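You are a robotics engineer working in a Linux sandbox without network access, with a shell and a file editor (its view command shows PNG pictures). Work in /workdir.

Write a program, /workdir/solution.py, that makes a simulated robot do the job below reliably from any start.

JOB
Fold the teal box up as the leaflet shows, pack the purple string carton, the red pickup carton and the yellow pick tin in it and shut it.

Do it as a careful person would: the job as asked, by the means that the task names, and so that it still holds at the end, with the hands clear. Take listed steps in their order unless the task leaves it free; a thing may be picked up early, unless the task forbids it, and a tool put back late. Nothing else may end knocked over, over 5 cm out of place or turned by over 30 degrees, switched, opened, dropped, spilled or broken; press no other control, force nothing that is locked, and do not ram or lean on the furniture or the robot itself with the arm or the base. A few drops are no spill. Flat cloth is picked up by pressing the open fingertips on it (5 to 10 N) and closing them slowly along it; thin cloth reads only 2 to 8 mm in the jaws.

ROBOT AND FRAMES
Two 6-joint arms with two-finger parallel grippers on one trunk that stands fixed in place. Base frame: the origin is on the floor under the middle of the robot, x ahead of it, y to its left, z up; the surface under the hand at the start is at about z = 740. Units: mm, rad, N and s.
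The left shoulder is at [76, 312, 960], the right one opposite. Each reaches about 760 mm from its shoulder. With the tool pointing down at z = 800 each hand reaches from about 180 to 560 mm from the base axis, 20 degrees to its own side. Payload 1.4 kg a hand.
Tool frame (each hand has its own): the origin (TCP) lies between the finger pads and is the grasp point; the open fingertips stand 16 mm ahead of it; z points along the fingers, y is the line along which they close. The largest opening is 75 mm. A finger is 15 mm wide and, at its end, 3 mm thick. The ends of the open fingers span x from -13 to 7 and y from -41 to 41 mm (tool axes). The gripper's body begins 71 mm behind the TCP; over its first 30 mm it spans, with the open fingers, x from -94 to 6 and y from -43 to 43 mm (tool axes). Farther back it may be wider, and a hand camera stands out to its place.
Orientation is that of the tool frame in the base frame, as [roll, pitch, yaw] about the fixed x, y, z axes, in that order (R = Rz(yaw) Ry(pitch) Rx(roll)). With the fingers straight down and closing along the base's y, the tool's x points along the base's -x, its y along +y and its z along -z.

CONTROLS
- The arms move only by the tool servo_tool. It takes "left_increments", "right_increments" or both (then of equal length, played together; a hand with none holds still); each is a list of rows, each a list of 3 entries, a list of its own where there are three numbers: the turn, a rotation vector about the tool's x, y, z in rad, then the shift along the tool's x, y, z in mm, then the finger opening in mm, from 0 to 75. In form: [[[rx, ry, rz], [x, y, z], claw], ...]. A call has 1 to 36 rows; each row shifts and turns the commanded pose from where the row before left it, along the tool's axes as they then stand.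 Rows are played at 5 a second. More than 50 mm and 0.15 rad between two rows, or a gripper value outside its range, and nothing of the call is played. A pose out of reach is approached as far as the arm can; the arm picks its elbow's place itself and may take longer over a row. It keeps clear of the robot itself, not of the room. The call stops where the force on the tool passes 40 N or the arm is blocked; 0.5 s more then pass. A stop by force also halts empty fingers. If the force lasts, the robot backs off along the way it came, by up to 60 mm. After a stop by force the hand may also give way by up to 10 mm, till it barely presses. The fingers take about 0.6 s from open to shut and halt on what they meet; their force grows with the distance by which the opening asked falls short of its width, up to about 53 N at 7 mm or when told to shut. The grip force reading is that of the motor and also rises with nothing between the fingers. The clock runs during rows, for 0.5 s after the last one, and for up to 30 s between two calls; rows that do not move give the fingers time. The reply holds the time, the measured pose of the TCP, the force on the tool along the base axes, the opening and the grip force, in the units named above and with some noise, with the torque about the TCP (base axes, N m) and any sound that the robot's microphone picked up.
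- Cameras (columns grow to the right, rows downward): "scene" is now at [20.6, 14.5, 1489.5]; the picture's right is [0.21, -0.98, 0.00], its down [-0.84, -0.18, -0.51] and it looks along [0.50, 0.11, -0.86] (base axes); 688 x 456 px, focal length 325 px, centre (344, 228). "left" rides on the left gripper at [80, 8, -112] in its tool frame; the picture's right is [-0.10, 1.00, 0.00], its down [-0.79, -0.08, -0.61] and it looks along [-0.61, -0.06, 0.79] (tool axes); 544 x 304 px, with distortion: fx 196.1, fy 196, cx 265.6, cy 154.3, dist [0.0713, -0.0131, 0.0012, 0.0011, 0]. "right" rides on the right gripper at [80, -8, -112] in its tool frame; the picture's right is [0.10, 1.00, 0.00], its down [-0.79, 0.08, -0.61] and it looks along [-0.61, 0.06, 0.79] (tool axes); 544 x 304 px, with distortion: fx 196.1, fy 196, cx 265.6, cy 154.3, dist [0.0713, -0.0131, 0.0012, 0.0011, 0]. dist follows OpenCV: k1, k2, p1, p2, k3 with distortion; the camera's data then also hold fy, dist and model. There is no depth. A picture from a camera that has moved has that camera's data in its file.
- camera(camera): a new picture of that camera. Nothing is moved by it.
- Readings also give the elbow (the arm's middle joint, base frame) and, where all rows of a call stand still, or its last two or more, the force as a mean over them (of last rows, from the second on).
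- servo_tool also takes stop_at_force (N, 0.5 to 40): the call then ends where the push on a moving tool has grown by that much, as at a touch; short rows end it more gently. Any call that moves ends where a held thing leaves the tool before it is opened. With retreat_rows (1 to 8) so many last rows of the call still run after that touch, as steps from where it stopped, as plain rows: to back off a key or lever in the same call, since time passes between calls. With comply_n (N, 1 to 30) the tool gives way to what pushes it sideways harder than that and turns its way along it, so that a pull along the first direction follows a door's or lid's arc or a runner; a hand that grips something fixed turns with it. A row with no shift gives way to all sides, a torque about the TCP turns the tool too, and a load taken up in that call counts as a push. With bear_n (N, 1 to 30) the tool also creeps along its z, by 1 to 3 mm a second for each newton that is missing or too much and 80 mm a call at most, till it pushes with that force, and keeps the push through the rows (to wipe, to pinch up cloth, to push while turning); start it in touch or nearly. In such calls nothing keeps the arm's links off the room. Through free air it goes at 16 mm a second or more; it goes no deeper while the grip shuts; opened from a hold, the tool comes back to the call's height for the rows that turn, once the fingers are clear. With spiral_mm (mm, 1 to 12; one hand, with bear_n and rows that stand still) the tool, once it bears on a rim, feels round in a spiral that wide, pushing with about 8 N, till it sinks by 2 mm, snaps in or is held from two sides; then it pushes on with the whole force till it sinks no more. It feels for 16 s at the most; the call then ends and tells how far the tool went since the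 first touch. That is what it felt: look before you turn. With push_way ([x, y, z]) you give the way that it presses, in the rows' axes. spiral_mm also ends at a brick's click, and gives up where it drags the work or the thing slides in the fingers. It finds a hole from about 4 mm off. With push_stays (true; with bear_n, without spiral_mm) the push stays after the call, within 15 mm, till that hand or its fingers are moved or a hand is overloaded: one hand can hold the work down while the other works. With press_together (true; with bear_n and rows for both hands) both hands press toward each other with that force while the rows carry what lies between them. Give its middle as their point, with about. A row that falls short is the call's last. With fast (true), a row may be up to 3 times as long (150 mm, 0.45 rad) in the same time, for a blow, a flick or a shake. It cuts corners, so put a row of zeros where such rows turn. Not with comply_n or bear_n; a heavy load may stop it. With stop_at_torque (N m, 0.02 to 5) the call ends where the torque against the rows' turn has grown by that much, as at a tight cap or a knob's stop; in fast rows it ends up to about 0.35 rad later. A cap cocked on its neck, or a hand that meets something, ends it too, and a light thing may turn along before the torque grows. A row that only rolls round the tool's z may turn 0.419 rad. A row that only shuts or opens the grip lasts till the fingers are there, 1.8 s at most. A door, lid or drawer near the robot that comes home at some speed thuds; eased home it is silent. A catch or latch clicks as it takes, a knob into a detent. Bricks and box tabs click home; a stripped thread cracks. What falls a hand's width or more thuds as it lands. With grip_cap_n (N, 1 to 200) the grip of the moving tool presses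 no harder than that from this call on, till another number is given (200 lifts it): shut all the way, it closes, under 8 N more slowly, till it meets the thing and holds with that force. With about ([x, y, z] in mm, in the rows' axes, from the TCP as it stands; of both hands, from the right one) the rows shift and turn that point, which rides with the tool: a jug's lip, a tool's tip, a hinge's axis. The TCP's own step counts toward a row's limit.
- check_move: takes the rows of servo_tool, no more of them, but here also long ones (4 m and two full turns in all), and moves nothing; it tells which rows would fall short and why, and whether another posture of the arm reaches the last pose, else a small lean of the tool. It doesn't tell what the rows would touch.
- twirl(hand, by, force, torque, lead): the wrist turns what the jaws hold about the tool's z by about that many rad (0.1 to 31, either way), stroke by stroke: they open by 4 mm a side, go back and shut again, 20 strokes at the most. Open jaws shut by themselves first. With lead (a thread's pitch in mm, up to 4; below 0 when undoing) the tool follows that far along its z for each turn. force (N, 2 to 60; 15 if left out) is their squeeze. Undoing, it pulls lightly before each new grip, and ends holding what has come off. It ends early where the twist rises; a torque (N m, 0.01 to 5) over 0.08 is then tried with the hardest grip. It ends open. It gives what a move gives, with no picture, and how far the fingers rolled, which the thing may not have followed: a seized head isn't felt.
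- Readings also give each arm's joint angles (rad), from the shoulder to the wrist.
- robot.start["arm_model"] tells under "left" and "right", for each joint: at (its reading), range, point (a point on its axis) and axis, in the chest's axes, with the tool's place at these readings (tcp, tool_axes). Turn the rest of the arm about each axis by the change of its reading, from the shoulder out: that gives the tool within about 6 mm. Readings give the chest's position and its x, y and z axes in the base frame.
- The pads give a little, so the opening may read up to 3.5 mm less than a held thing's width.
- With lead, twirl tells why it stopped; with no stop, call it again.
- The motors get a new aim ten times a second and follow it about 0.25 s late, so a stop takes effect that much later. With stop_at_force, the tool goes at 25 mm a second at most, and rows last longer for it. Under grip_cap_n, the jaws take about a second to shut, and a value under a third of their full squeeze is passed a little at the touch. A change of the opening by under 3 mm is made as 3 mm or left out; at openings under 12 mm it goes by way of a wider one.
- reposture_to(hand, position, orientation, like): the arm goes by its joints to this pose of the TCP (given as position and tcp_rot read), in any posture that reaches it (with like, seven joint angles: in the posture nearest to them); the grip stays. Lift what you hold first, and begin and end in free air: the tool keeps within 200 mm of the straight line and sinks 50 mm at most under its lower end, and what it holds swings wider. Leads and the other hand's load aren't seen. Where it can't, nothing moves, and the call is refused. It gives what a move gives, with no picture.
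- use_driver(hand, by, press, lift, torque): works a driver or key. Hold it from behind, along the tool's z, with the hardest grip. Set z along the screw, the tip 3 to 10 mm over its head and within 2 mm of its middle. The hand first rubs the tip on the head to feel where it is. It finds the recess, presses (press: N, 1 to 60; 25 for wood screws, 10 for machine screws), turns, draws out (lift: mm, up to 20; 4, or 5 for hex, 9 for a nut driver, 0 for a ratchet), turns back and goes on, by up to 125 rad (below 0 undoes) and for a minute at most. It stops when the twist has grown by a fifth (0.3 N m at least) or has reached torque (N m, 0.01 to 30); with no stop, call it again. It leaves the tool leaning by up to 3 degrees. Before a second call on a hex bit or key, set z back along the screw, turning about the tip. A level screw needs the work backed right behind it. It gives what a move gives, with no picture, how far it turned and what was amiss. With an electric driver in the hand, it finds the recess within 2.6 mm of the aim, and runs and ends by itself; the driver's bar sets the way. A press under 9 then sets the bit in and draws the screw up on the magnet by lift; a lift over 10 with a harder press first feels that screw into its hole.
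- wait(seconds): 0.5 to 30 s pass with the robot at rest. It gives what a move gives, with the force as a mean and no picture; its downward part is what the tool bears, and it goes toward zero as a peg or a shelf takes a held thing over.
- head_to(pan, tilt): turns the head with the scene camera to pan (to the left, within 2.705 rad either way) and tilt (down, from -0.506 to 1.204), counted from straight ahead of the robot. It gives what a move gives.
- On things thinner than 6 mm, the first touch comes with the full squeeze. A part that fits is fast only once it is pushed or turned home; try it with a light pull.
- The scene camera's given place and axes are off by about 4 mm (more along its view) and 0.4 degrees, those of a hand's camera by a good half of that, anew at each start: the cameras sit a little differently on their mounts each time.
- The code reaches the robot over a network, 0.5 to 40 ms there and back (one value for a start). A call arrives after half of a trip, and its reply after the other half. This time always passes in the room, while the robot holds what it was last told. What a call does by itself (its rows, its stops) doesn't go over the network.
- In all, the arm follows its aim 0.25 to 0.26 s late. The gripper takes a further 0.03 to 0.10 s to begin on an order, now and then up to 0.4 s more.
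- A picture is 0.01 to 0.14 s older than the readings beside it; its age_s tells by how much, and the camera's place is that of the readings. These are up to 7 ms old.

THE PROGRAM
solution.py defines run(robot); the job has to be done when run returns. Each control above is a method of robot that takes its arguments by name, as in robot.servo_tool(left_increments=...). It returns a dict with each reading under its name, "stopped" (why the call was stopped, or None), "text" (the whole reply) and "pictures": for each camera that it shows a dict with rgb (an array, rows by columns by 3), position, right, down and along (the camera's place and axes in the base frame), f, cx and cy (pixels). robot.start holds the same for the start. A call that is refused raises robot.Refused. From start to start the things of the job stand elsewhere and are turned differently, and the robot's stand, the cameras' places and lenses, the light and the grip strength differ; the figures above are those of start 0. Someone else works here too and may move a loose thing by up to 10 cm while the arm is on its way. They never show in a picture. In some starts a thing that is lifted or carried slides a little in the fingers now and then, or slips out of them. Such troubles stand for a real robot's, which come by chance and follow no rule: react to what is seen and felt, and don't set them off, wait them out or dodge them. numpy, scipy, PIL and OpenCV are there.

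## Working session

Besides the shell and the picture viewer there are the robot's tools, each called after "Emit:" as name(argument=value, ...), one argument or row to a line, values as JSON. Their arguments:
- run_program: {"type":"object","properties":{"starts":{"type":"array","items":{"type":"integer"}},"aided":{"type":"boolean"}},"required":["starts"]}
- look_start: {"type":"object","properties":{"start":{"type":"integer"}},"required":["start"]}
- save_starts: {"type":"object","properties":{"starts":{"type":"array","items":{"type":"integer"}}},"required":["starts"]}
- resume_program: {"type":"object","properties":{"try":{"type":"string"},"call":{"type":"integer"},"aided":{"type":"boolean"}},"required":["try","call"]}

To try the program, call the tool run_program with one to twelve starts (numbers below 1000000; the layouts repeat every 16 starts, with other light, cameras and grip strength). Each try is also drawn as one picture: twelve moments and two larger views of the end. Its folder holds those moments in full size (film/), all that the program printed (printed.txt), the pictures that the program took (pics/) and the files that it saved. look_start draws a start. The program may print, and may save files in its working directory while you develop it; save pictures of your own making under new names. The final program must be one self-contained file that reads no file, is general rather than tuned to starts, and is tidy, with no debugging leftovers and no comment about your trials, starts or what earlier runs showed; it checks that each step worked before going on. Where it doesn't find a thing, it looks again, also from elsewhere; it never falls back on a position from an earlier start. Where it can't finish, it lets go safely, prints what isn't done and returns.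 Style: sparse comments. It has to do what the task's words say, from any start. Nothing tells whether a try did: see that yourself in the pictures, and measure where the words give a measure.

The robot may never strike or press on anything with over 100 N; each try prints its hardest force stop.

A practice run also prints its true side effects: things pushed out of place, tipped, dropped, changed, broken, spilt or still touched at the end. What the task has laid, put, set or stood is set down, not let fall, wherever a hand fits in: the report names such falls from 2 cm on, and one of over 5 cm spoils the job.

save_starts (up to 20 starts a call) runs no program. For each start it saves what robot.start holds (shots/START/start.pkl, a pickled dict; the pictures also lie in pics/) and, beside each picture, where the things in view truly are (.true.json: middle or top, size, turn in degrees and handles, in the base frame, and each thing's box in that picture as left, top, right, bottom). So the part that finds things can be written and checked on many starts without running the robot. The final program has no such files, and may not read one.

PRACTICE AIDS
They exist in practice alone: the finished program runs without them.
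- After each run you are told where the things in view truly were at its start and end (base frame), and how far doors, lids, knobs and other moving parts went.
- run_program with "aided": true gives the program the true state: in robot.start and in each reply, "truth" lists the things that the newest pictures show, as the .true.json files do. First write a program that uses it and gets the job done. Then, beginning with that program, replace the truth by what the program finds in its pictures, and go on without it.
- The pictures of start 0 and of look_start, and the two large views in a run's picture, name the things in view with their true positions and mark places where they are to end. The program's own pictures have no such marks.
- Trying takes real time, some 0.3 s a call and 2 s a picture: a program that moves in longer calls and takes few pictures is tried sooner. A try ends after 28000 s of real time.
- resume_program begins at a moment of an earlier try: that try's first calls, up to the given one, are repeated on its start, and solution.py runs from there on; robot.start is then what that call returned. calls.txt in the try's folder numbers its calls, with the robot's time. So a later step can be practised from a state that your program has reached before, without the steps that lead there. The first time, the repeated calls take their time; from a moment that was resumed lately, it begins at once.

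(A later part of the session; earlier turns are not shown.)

View /workdir/pics/t.png

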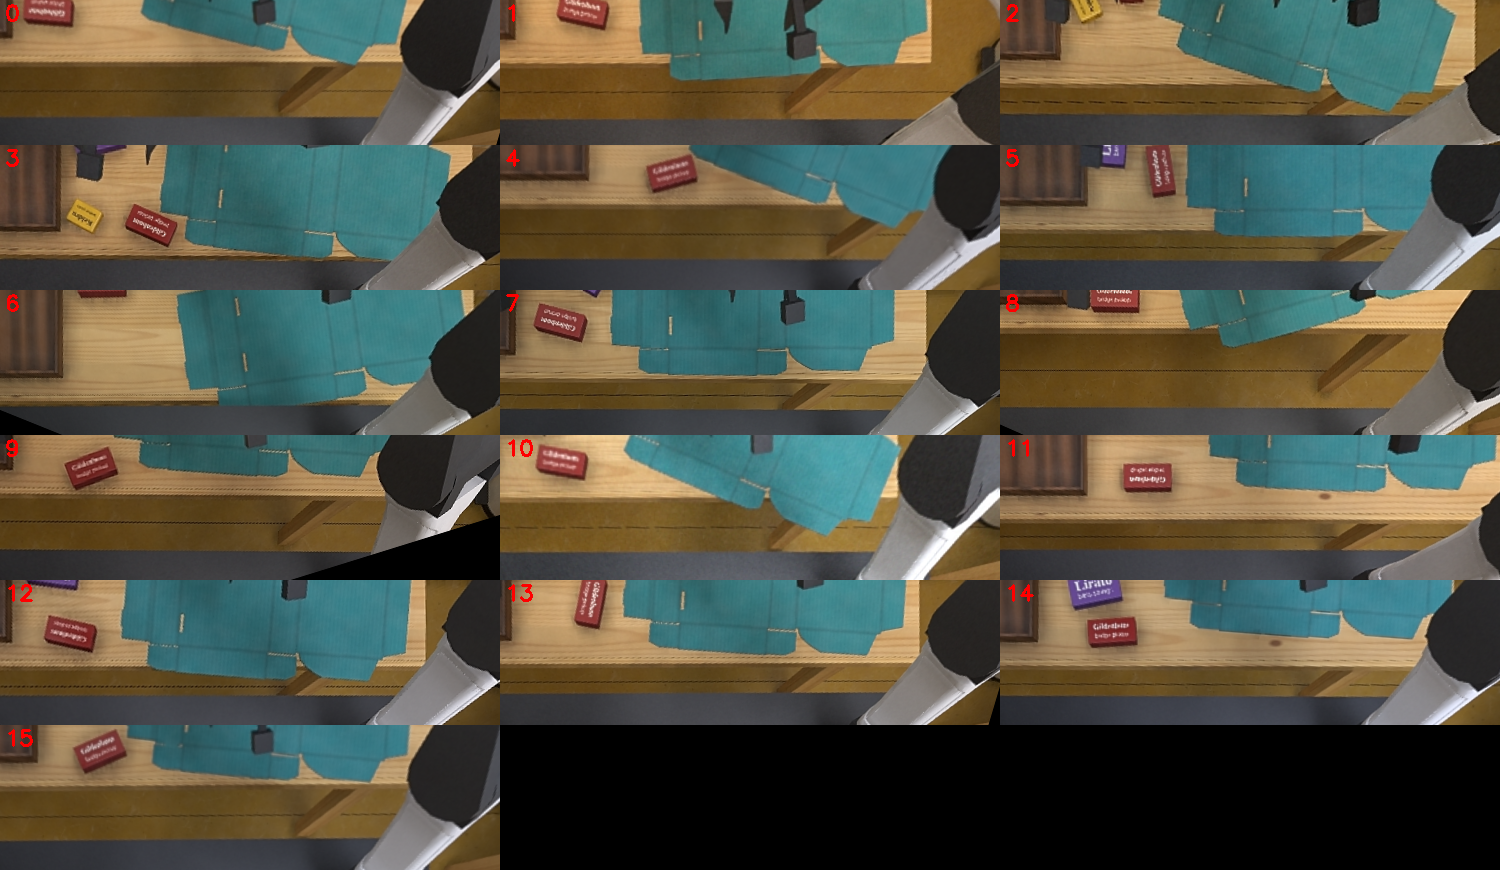

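```bash
cd /workdir; ls; ls src dev; wc -l src/* dev/*.py
```

```text
dev
lg.sh
log.txt
mk.sh
pics
runs
shots
solution.py
src
start0
dev:
a_kin.py
cal0.py
cal1.py
e1.py
e10.py
e11.py
e12.py
e13.py
e14.py
e15.py
e16.py
e17.py
e18.py
e19.py
e2.py
e20.py
e21.py
e22.py
e23.py
e24.py
e25.py
e26.py
e27.py
e28.py
e29.py
e3.py
e30.py
e4.py
e5.py
e6.py
e7.py
e8.py
e9.py
geo.py
items.py
kp.py
lib0.py
off.py
sheet.py
vis0.py
vt.py
x_base.py

src:
a.py
b.py
   143 src/a.py
   265 src/b.py
   195 dev/a_kin.py
    54 dev/cal0.py
    32 dev/cal1.py
    18 dev/e1.py
    31 dev/e10.py
    18 dev/e11.py
    24 dev/e12.py
    35 dev/e13.py
    32 dev/e14.py
    22 dev/e15.py
    19 dev/e16.py
    36 dev/e17.py
    29 dev/e18.py
    35 dev/e19.py
    21 dev/e2.py
    17 dev/e20.py
    21 dev/e21.py
    15 dev/e22.py
    26 dev/e23.py
    13 dev/e24.py
    27 dev/e25.py
    17 dev/e26.py
    10 dev/e27.py
     8 dev/e28.py
    18 dev/e29.py
    11 dev/e3.py
     8 dev/e30.py
    19 dev/e4.py
    15 dev/e5.py
    20 dev/e6.py
    22 dev/e7.py
    32 dev/e8.py
    18 dev/e9.py
    13 dev/geo.py
     8 dev/items.py
    17 dev/kp.py
    84 dev/lib0.py
     3 dev/off.py
    11 dev/sheet.py
    16 dev/vis0.py
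    33 dev/vt.py
   409 dev/x_base.py
  1920 total
```

```bash
cd /workdir; cat src/a.py src/b.py
```

```text
import cv2
import numpy as np
from scipy.ndimage import map_coordinates
from scipy.optimize import least_squares
from scipy.spatial.transform import Rotation

TABLE = 740.0
TIP = 16.0
OPEN = 75.0


def V(*a):
    return np.array(a, float)


def rot(v):
    return cv2.Rodrigues(np.asarray(v, float))[0]


def unrot(R):
    return Rotation.from_matrix(R).as_rotvec()


def Rx(deg):
    return rot([np.radians(deg), 0, 0])


def Ry(deg):
    return rot([0, np.radians(deg), 0])


def Rz(deg):
    return rot([0, 0, np.radians(deg)])


def unit(v):
    return np.asarray(v, float) / (np.linalg.norm(v) + 1e-12)


DOWN = np.diag([-1.0, 1.0, -1.0])


class Unfinished(Exception):
    pass


# ---------------------------------------------------------------- arms

class Arm:
    """Kinematics of one arm, and a model of how its true pose differs from its readings."""

    LIMITS = np.array([[-2.583, 3.019], [-1.536, 2.059], [0.035, 3.054], [-1.536, 1.536], [0.035, 3.107], [-2.059, 2.059]])
    # joint offsets (deg), shoulder turn (deg) and shift, camera shift and turn (deg), sag of the joints (deg)
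    PRIOR = V(0, 0, 0, 0, 0, 0, 0, -1, 0, 0, 0, 0, 0, 0, 0, 0, 0, 0, 0, .5, -.5, 2, 1.7, 0)
    SPREAD = V(1.2, 1.2, 1.2, 1.2, 1.6, 1.6, .5, .5, .5, 5, 5, 5, 1.6, 1.6, 2, .3, .3, .3, .01, .5, .5, .7, .7, .3)

    def __init__(self, name, start):
        self.name = name
        s = self.side = 1 if name == 'left' else -1
        self.points = np.array([[60, 300 * s, 919], [80, 300 * s, 960], [80, 300 * s, 1224], [20, 300 * s, 1469],
                                [20, 300 * s, 1543], [20, 300 * s, 1543]], float)
        self.axes = np.array([[0, 0, -s], [0, 1, 0], [0, 1, 0], [0, 1, 0], [-s, 0, 0], [0, 1, 0]], float)
        self.tcp0 = V(64, 133.7 * s, 1543)
        self.tool0 = np.array([[1, 0, 0], [0, 0, -s], [0, s, 0]], float)
        self.par = self.PRIOR.copy()
        self.update(start)
        self.aim = self.read
        self.grip = self.width
        c, C = camera_pose(start['pictures'][name])
        p, R = self.read
        self.mount = R.T @ (c - p), R.T @ C

    def update(self, reply):
        n = self.name
        self.read = V(*reply[n + '_position']), Rotation.from_euler('xyz', reply[n + '_tcp_rot']).as_matrix()
        self.width = reply[n + '_width']
        self.force = V(*reply[n + '_contact_force'])

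    def forward(self, q):
        R, t, points, axes = np.eye(3), np.zeros(3), [], []
        for point, axis, angle in zip(self.points, self.axes, q):
            points.append(R @ point + t)
            axes.append(R @ axis)
            Q = rot(axis * angle)
            t, R = t + R @ (point - Q @ point), R @ Q
        return R @ self.tcp0 + t, R @ self.tool0, np.array(points), np.array(axes)

    def joints(self, p, R):
        """Joint angles for a pose, and the margin left to the limits (negative: out of reach)."""
        s = self.side
        w = p - 166.3 * R[:, 2] - 44 * R[:, 0] - V(60, 300 * s, 960)
        a = np.arctan2(w[1], w[0])
        M = rot([0, 0, -a]) @ R @ self.tool0.T
        pitch = np.arctan2(-s * M[0, 1], -s * M[2, 1])
        r, z = np.hypot(w[0], w[1]) - 20 - 74 * np.sin(pitch), w[2] - 74 * np.cos(pitch)
        upper, fore, d = 264, np.hypot(60, 245), np.hypot(r, z)
        e = np.arccos(np.clip((d * d - upper ** 2 - fore ** 2) / (2 * upper * fore), -1, 1))
        q2 = np.arctan2(r, z) - np.arctan2(fore * np.sin(e), upper + fore * np.cos(e))
        q3 = e + np.arctan2(60, 245)
        q = V(-s * a, q2, q3, (pitch - q2 - q3 + np.pi) % (2 * np.pi) - np.pi,
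              np.arccos(np.clip(M[1, 1], -1, 1)), np.arctan2(-s * M[1, 0], s * M[1, 2]))
        return q, min((q - self.LIMITS[:, 0]).min(), (self.LIMITS[:, 1] - q).min(), (upper + fore - d) / 100)

    def posture(self, p, R):
        q = self.joints(p, R)[0]
        p0, R0, points, axes = self.forward(q)
        load = np.einsum('ij,ij->i', axes, np.cross(p0 - 60 * R0[:, 2] - points, [0, 0, -1])) / 400
        return q, load, p - p0

    def truly(self, posture, par):
        q, load, rest = posture
        p, R = self.forward(q + np.radians(par[:6] + par[18:] * load))[:2]
        Q, o = rot(np.radians(par[6:9])), self.points[0]
        return o + Q @ (p + rest - o) + par[9:12], Q @ R

    def true_of(self, p, R):
        return self.truly(self.posture(p, R), self.par)

    def read_of(self, p, R):
        a, A = p, R
        for _ in range(3):
            t, T = self.true_of(a, A)
            a, A = a + p - t, R @ T.T @ A
        return a, A

    def posture_of(self, picture):
        c, C = camera_pose(picture)
        R = C @ self.mount[1].T
        return self.posture(c - R @ self.mount[0], R)

    def eye(self, posture, par):
        p, R = self.truly(posture, par)
        return p + R @ (self.mount[0] + par[12:15]), R @ rot(np.radians(par[15:18])) @ self.mount[1]

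    @property
    def pose(self):
        return self.true_of(*self.read)

    @property
    def goal(self):
        return self.true_of(*self.aim)


# ---------------------------------------------------------------- the box

CARD = 3.2
# On the flat blank x runs to the far side and y to the front wall.
# panel: parent, a point of its crease, the way it runs from there
CREASES = {
    'far side': ('base', (101.5, 0), (1, 0)), 'near side': ('base', (-101.5, 0), (-1, 0)),
    'far front ear': ('far side', (101.5, 88.2), (0, 1)), 'near front ear': ('near side', (-101.5, 88.2), (0, 1)),
    'far back ear': ('far side', (101.5, -88.2), (0, -1)), 'near back ear': ('near side', (-101.5, -88.2), (0, -1)),
    'front wall': ('base', (0, 91.5), (0, 1)), 'wall top': ('front wall', (0, 144.6), (0, 1)),
    'inner wall': ('wall top', (0, 151.4), (0, 1)),
    'back wall': ('base', (0, -91.5), (0, -1)), 'lid': ('back wall', (0, -144.9), (0, -1)), 'flap': ('lid', (0, -317), (0, -1)),
    'far wing': ('lid', (96.8, -230), (1, 0)), 'near wing': ('lid', (-96.8, -230), (-1, 0))}


def strip(x0, y0, x1, y1):
    return [(x0, y0), (x1, y1), (-x1, y1), (-x0, y0)]


SHAPES = {
    'base': strip(101.5, -91.5, 101.5, 91.5), 'front wall': strip(101.5, 91.5, 101.5, 144.6),
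    'wall top': strip(101.5, 144.6, 99.2, 151.4), 'inner wall': strip(99.2, 151.4, 96.1, 203),
    'back wall': strip(101.5, -144.9, 101.5, -91.5), 'lid': strip(96.8, -317, 96.8, -144.9), 'flap': strip(80.8, -362, 92.6, -317),
    'far side': [(101.5, -88.2), (155, -88.2), (155, 88.2), (101.5, 88.2)],
    'far front ear': [(104.5, 88.2), (153.1, 88.2), (153.1, 130), (143, 147.7), (104.5, 147.7)],
    'far wing': [(96.8, -310.5), (142, -293), (142, -198), (128, -173), (113, -156.2), (96.8, -149.5)]}
SHAPES['far back ear'] = [(x, -y) for x, y in SHAPES['far front ear'][::-1]]
SHAPES.update({k.replace('far', 'near'): [(-x, y) for x, y in v[::-1]] for k, v in SHAPES.items() if 'far' in k})
PANELS = ['base'] + list(CREASES)


def borders(polygon):
    corners = np.array(polygon, float)
    sides = np.roll(corners, -1, 0) - corners
    return corners, sides, sides[:, ::-1] * [1, -1] / np.linalg.norm(sides, axis=1)[:, None]


BORDERS = [borders(SHAPES[name]) for name in PANELS]


def inside(k, xy):
    corners, _, normals = BORDERS[k]
    return (xy @ normals.T < (corners * normals).sum(1)).all(-1)


def rim():
    """Points round both faces of each panel: panel, place, outward normal, face, whether the card is cut there."""
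    rows = []
    for k, border in enumerate(BORDERS):
        for corner, side, normal in zip(*border):
            n = int(np.linalg.norm(side) / 6)
            for t in (np.arange(n) + 0.5) / max(n, 1):
                p = corner + side * t
                cut = not any(inside(j, p + normal) for j in range(len(PANELS)))
                if not (p[1] > 202 and 34 < abs(p[0]) < 76):
                    rows += [(k, (*p, CARD * (1 + face) / 2), (*normal, 0), face, cut) for face in (1, -1)]
    return [np.array(column) for column in zip(*rows)]


RIM_PANEL, RIM_POINT, RIM_NORMAL, RIM_FACE, RIM_CUT = rim()


def hangs_on(panel, crease):
    return panel != 'base' and (panel == crease or hangs_on(CREASES[panel][0], crease))


HANGS = np.array([[hangs_on(panel, crease) for crease in CREASES] for panel in PANELS])


class Box:
    """The blank: the pose of its base and the angles of its creases, in degrees."""

    def __init__(self, o, B, angles=None):
        self.o, self.B = o, B
        self.angles = angles or dict.fromkeys(CREASES, 0.0)
        self.frames = {'base': (o, B)}

    def but(self, angles=(), o=None, B=None):
        return Box(self.o if o is None else o, self.B if B is None else B, {**self.angles, **dict(angles)})

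    def placed(self, x, y, heading):
        return self.but(o=V(x, y, TABLE), B=Rz(heading))

    def turned(self, point, turn):
        return self.but(o=point + turn @ (self.o - point), B=turn @ self.B)

    @property
    def place(self):
        return V(*self.o[:2], np.degrees(np.arctan2(-self.B[0, 1], self.B[1, 1])))

    def frame(self, panel):
        """Where the flat blank's coordinates of this panel are now."""
        if panel not in self.frames:
            parent, point, way = CREASES[panel]
            o, B = self.frame(parent)
            point, Q = V(*point, CARD / 2), rot(V(way[1], -way[0], 0) * np.radians(self.angles[panel]))
            self.frames[panel] = o + B @ (point - Q @ point), B @ Q
        return self.frames[panel]

    def point(self, x, y, z=CARD / 2, panel='base'):
        o, B = self.frame(panel)
        return o + B @ V(x, y, z)

    def rim(self):
        o, B = (np.array(part)[RIM_PANEL] for part in zip(*map(self.frame, PANELS)))
        return o + np.einsum('nij,nj->ni', B, RIM_POINT), np.einsum('nij,nj->ni', B, RIM_NORMAL), B[:, :, 2] * RIM_FACE[:, None]

    def cloud(self):
        middles = [self.point(x, y + y0, panel=panel) for panel, y0 in (('base', 0), ('lid', -231))
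                   for x in (-66, -22, 22, 66) for y in (-60, -20, 20, 60)]
        return np.vstack([self.rim()[0][::6], middles])

    def first_hit(self, eye, X, skip):
        """How far along each ray from the eye to X the first panel lies, as a share of the way."""
        first = np.full(len(X), np.inf)
        for k, panel in enumerate(PANELS):
            o, B = self.frame(panel)
            start, way = (eye - o) @ B, (X - eye) @ B
            t = (CARD / 2 - start[2]) / (way[:, 2] + 1e-9)
            hit = (t > 0) & (skip != k) & inside(k, start[:2] + t[:, None] * way[:, :2])
            first[hit] = np.minimum(first, t)[hit]
        return first

    def moved(self, x):
        return Box(self.o + x[:3], rot(np.radians(x[3:6])) @ self.B, {k: a + d for (k, a), d in zip(self.angles.items(), x[6:])})

    def motions(self, X, panels):
        """How points of these panels move with each of the numbers that moved takes."""
        pivots, axes = [self.o] * 3, list(np.eye(3))
        for parent, point, way in CREASES.values():
            pivots.append(self.point(*point, panel=parent))
            axes.append(self.frame(parent)[1] @ V(way[1], -way[0], 0))
        turns = np.radians(np.cross(np.array(axes), X[:, None] - np.array(pivots)))
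        turns[:, 3:] *= HANGS[panels][:, :, None]
        return np.concatenate([np.broadcast_to(np.eye(3), (len(X), 3, 3)), turns], 1)


# ---------------------------------------------------------------- seeing

def camera_pose(picture):
    u, _, vt = np.linalg.svd(np.array([picture['right'], picture['down'], picture['along']], float).T)
    return V(*picture['position']), u @ vt


def project(picture, pose, X):
    Y = (X - pose[0]) @ pose[1]
    z = np.maximum(Y[..., 2], 1e-3)
    x, y = Y[..., 0] / z, Y[..., 1] / z
    if 'dist' in picture:
        k1, k2, p1, p2, k3 = picture['dist']
        r2 = np.minimum(x * x + y * y, 3.5)
        g = 1 + r2 * (k1 + r2 * (k2 + r2 * k3))
        x, y = x * g + 2 * p1 * x * y + p2 * (r2 + 2 * x * x), y * g + p1 * (r2 + 2 * y * y) + 2 * p2 * x * y
    return np.stack([picture['f'] * x + picture['cx'], picture.get('fy', picture['f']) * y + picture['cy']], -1) - 0.5


def sample(image, u):
    return map_coordinates(image, [u[..., 1], u[..., 0]], order=1, cval=np.nan)


class View:
    """A picture, the true pose of its camera, and balls round the arms that hide things in it."""

    def __init__(self, picture, pose, balls):
        self.picture, self.pose = picture, pose
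        self.rgb = picture['rgb'].astype(np.float32)
        r, g, b = np.moveaxis(cv2.GaussianBlur(self.rgb, (0, 0), 0.5), -1, 0)
        self.teal = (np.minimum(g, 1.15 * b) - r) / (np.maximum(r, g) + 20)
        self.warmth = r - 0.5 * g
        self.balls = balls[np.linalg.norm(balls[:, :3] - pose[0], axis=1) > balls[:, 3] + 5]

    def pixels(self, X):
        return project(self.picture, self.pose, X)

    def shows(self, X):
        u, way, to = self.pixels(X), X - self.pose[0], self.balls[:, :3] - self.pose[0]
        length = np.linalg.norm(way, axis=-1)[..., None]
        along = way @ to.T / length
        hidden = ((to * to).sum(1) - along ** 2 < self.balls[:, 3] ** 2) & (along > 0) & (along < length + self.balls[:, 3])
        return ~hidden.any(-1) & (u > 3).all(-1) & (u < V(*self.teal.shape[::-1]) - 4).all(-1)

    def edges(self, box, inner=True):
        """The rim points at which the teal should be seen to end: index, place, pixel, normal, expected strength."""
        X, out, face = box.rim()
        eye = self.pose[0]
        way = X - eye
        far = np.linalg.norm(way, axis=1)
        way /= far[:, None]
        k = np.flatnonzero(((face * way).sum(1) < -0.1) & self.shows(X))
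        X, out, face, way, scale = X[k], out[k], face[k], way[k], far[k] / self.picture['f']
        aside = np.cross(np.cross(out, face), way)
        aside *= (np.sign((aside * out).sum(1)) / (np.linalg.norm(aside, axis=1) + 1e-9))[:, None]
        hit = box.first_hit(eye, np.vstack([X - out, X + aside * (2 * scale + 2)[:, None]]), np.tile(RIM_PANEL[k], 2))
        before, beside = hit[:len(k)], hit[len(k):]
        cut = RIM_CUT[k] * np.clip(-(out * way).sum(1) * CARD / scale, 0, 1)
        strength = np.where(np.isinf(beside), 1, 0.6 * cut * inner) * (before > 1)
        u = self.pixels(X)
        d = self.pixels(X + np.cross(out, face)) - u
        n = d[:, ::-1] * [1, -1] / (np.linalg.norm(d, axis=1)[:, None] + 1e-9)
        n *= np.sign(((self.pixels(X + aside) - u) * n).sum(1))[:, None]
        keep = strength > 0.25
        return k[keep], X[keep], u[keep], n[keep], strength[keep]

    def search(self, u, n, radius):
        """How far along each normal the teal ends, and how clearly."""
        s = np.arange(-radius - 2, radius + 2.1, 0.5)
        line = u[:, None] + s[:, None] * n[:, None]
        teal, warmth = np.clip(sample(self.teal, line), 0, 0.45) / 0.45, sample(self.warmth, line)
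        drop = np.nan_to_num((np.maximum(teal[:, :-8], teal[:, 2:-6]) - np.minimum(teal[:, 5:-3], teal[:, 7:-1])))
        rise = np.nan_to_num(warmth[:, 5:-3] - warmth[:, 3:-5])
        rows, s = np.arange(len(u)), s[4:-4]
        k = (drop * np.sqrt(np.clip(rise, 0, None)) * np.exp(-(s / radius) ** 2)).argmax(1)
        k = np.clip(k, 1, len(s) - 2)
        a, b, c = rise[rows, k - 1], rise[rows, k], rise[rows, k + 1]
        return s[k] + 0.5 * np.clip(0.5 * (a - c) / np.minimum(a - 2 * b + c, -1e-6), -1, 1), drop[rows, k] * (b > 2)

    def support(self, box, panels=PANELS):
        """The weight of edges that are seen where they should be, and of all that should be seen."""
        k, X, u, n, strength = self.edges(box)
        offset, drop = self.search(u, n, 2.5)
        slack = 0.9 + 1.5 * self.picture['f'] / np.linalg.norm(X - self.pose[0], axis=1)
        strength = strength * np.isin(RIM_PANEL[k], [PANELS.index(p) for p in panels])
        return V(strength @ (np.clip(drop / (0.5 * strength + 1e-9), 0, 1) * np.exp(-(offset / slack) ** 2)), strength.sum())


def merit(views, box, panels=PANELS):
    seen, due = sum(view.support(box, panels) for view in views)
    return seen - 0.4 * due


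def fit(views, guess, spread, radii=(10, 7, 5, 3, 3, 2), x=None):
    """Fit the box to the edges in the views. spread: how far each of its numbers may be from the guess."""
    x = np.zeros(len(spread)) if x is None else x
    for radius in radii:
        box, parts = guess.moved(x * spread), []
        for view in views:
            k, X, u, n, strength = view.edges(box, radius < 6)
            offset, drop = view.search(u, n, radius)
            pull = np.stack([((view.pixels(X + e) - u) * n).sum(1) for e in np.eye(3)], 1)
            noise = np.sqrt(0.5 + (pull ** 2).sum(1))
            J = np.einsum('nji,ni->nj', box.motions(X, RIM_PANEL[k]), pull) * spread
            parts.append((J / noise[:, None], offset / noise, strength * (drop > 0.3 * strength)))
        J, e, weight = map(np.concatenate, zip(*parts))
        dx = np.zeros(len(x))
        for _ in range(4):
            w = weight / (1 + ((e - J @ dx) / (0.3 * radius)) ** 2) / (1 + (0.5 * radius) ** 2)
            information = (J.T * w) @ J
            dx = np.linalg.solve(information + np.eye(len(x)), (J.T * w) @ e - x)
        x = x + dx
    return guess.moved(x * spread), x, information


def locate(views, guess, spread):
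    """The best of several fits, with each doubtful crease tried through its whole range."""
    def worth(x):
        return merit(views, guess.moved(x * spread)) - 0.5 * x @ x
    firm = np.r_[spread[:6], np.minimum(spread[6:], 8)] / (spread + 1e-9)
    starts = np.random.default_rng(0).normal(size=(7, len(spread))) * firm
    x = max((fit(views, guess, spread * firm, x=s / (firm + 1e-9))[1] * firm for s in [0 * firm, *starts]), key=worth)
    for _ in range(2):
        for j in 6 + np.flatnonzero(spread[6:] > 8):
            tries = [np.r_[x[:j], t, x[j + 1:]] for t in np.arange(-3, 3, 4 / spread[j])]
            x = max([x, *tries], key=worth)
        x = max(x, fit(views, guess, spread, (3, 3, 2), x)[1], key=worth)
    return guess.moved(x * spread)
```

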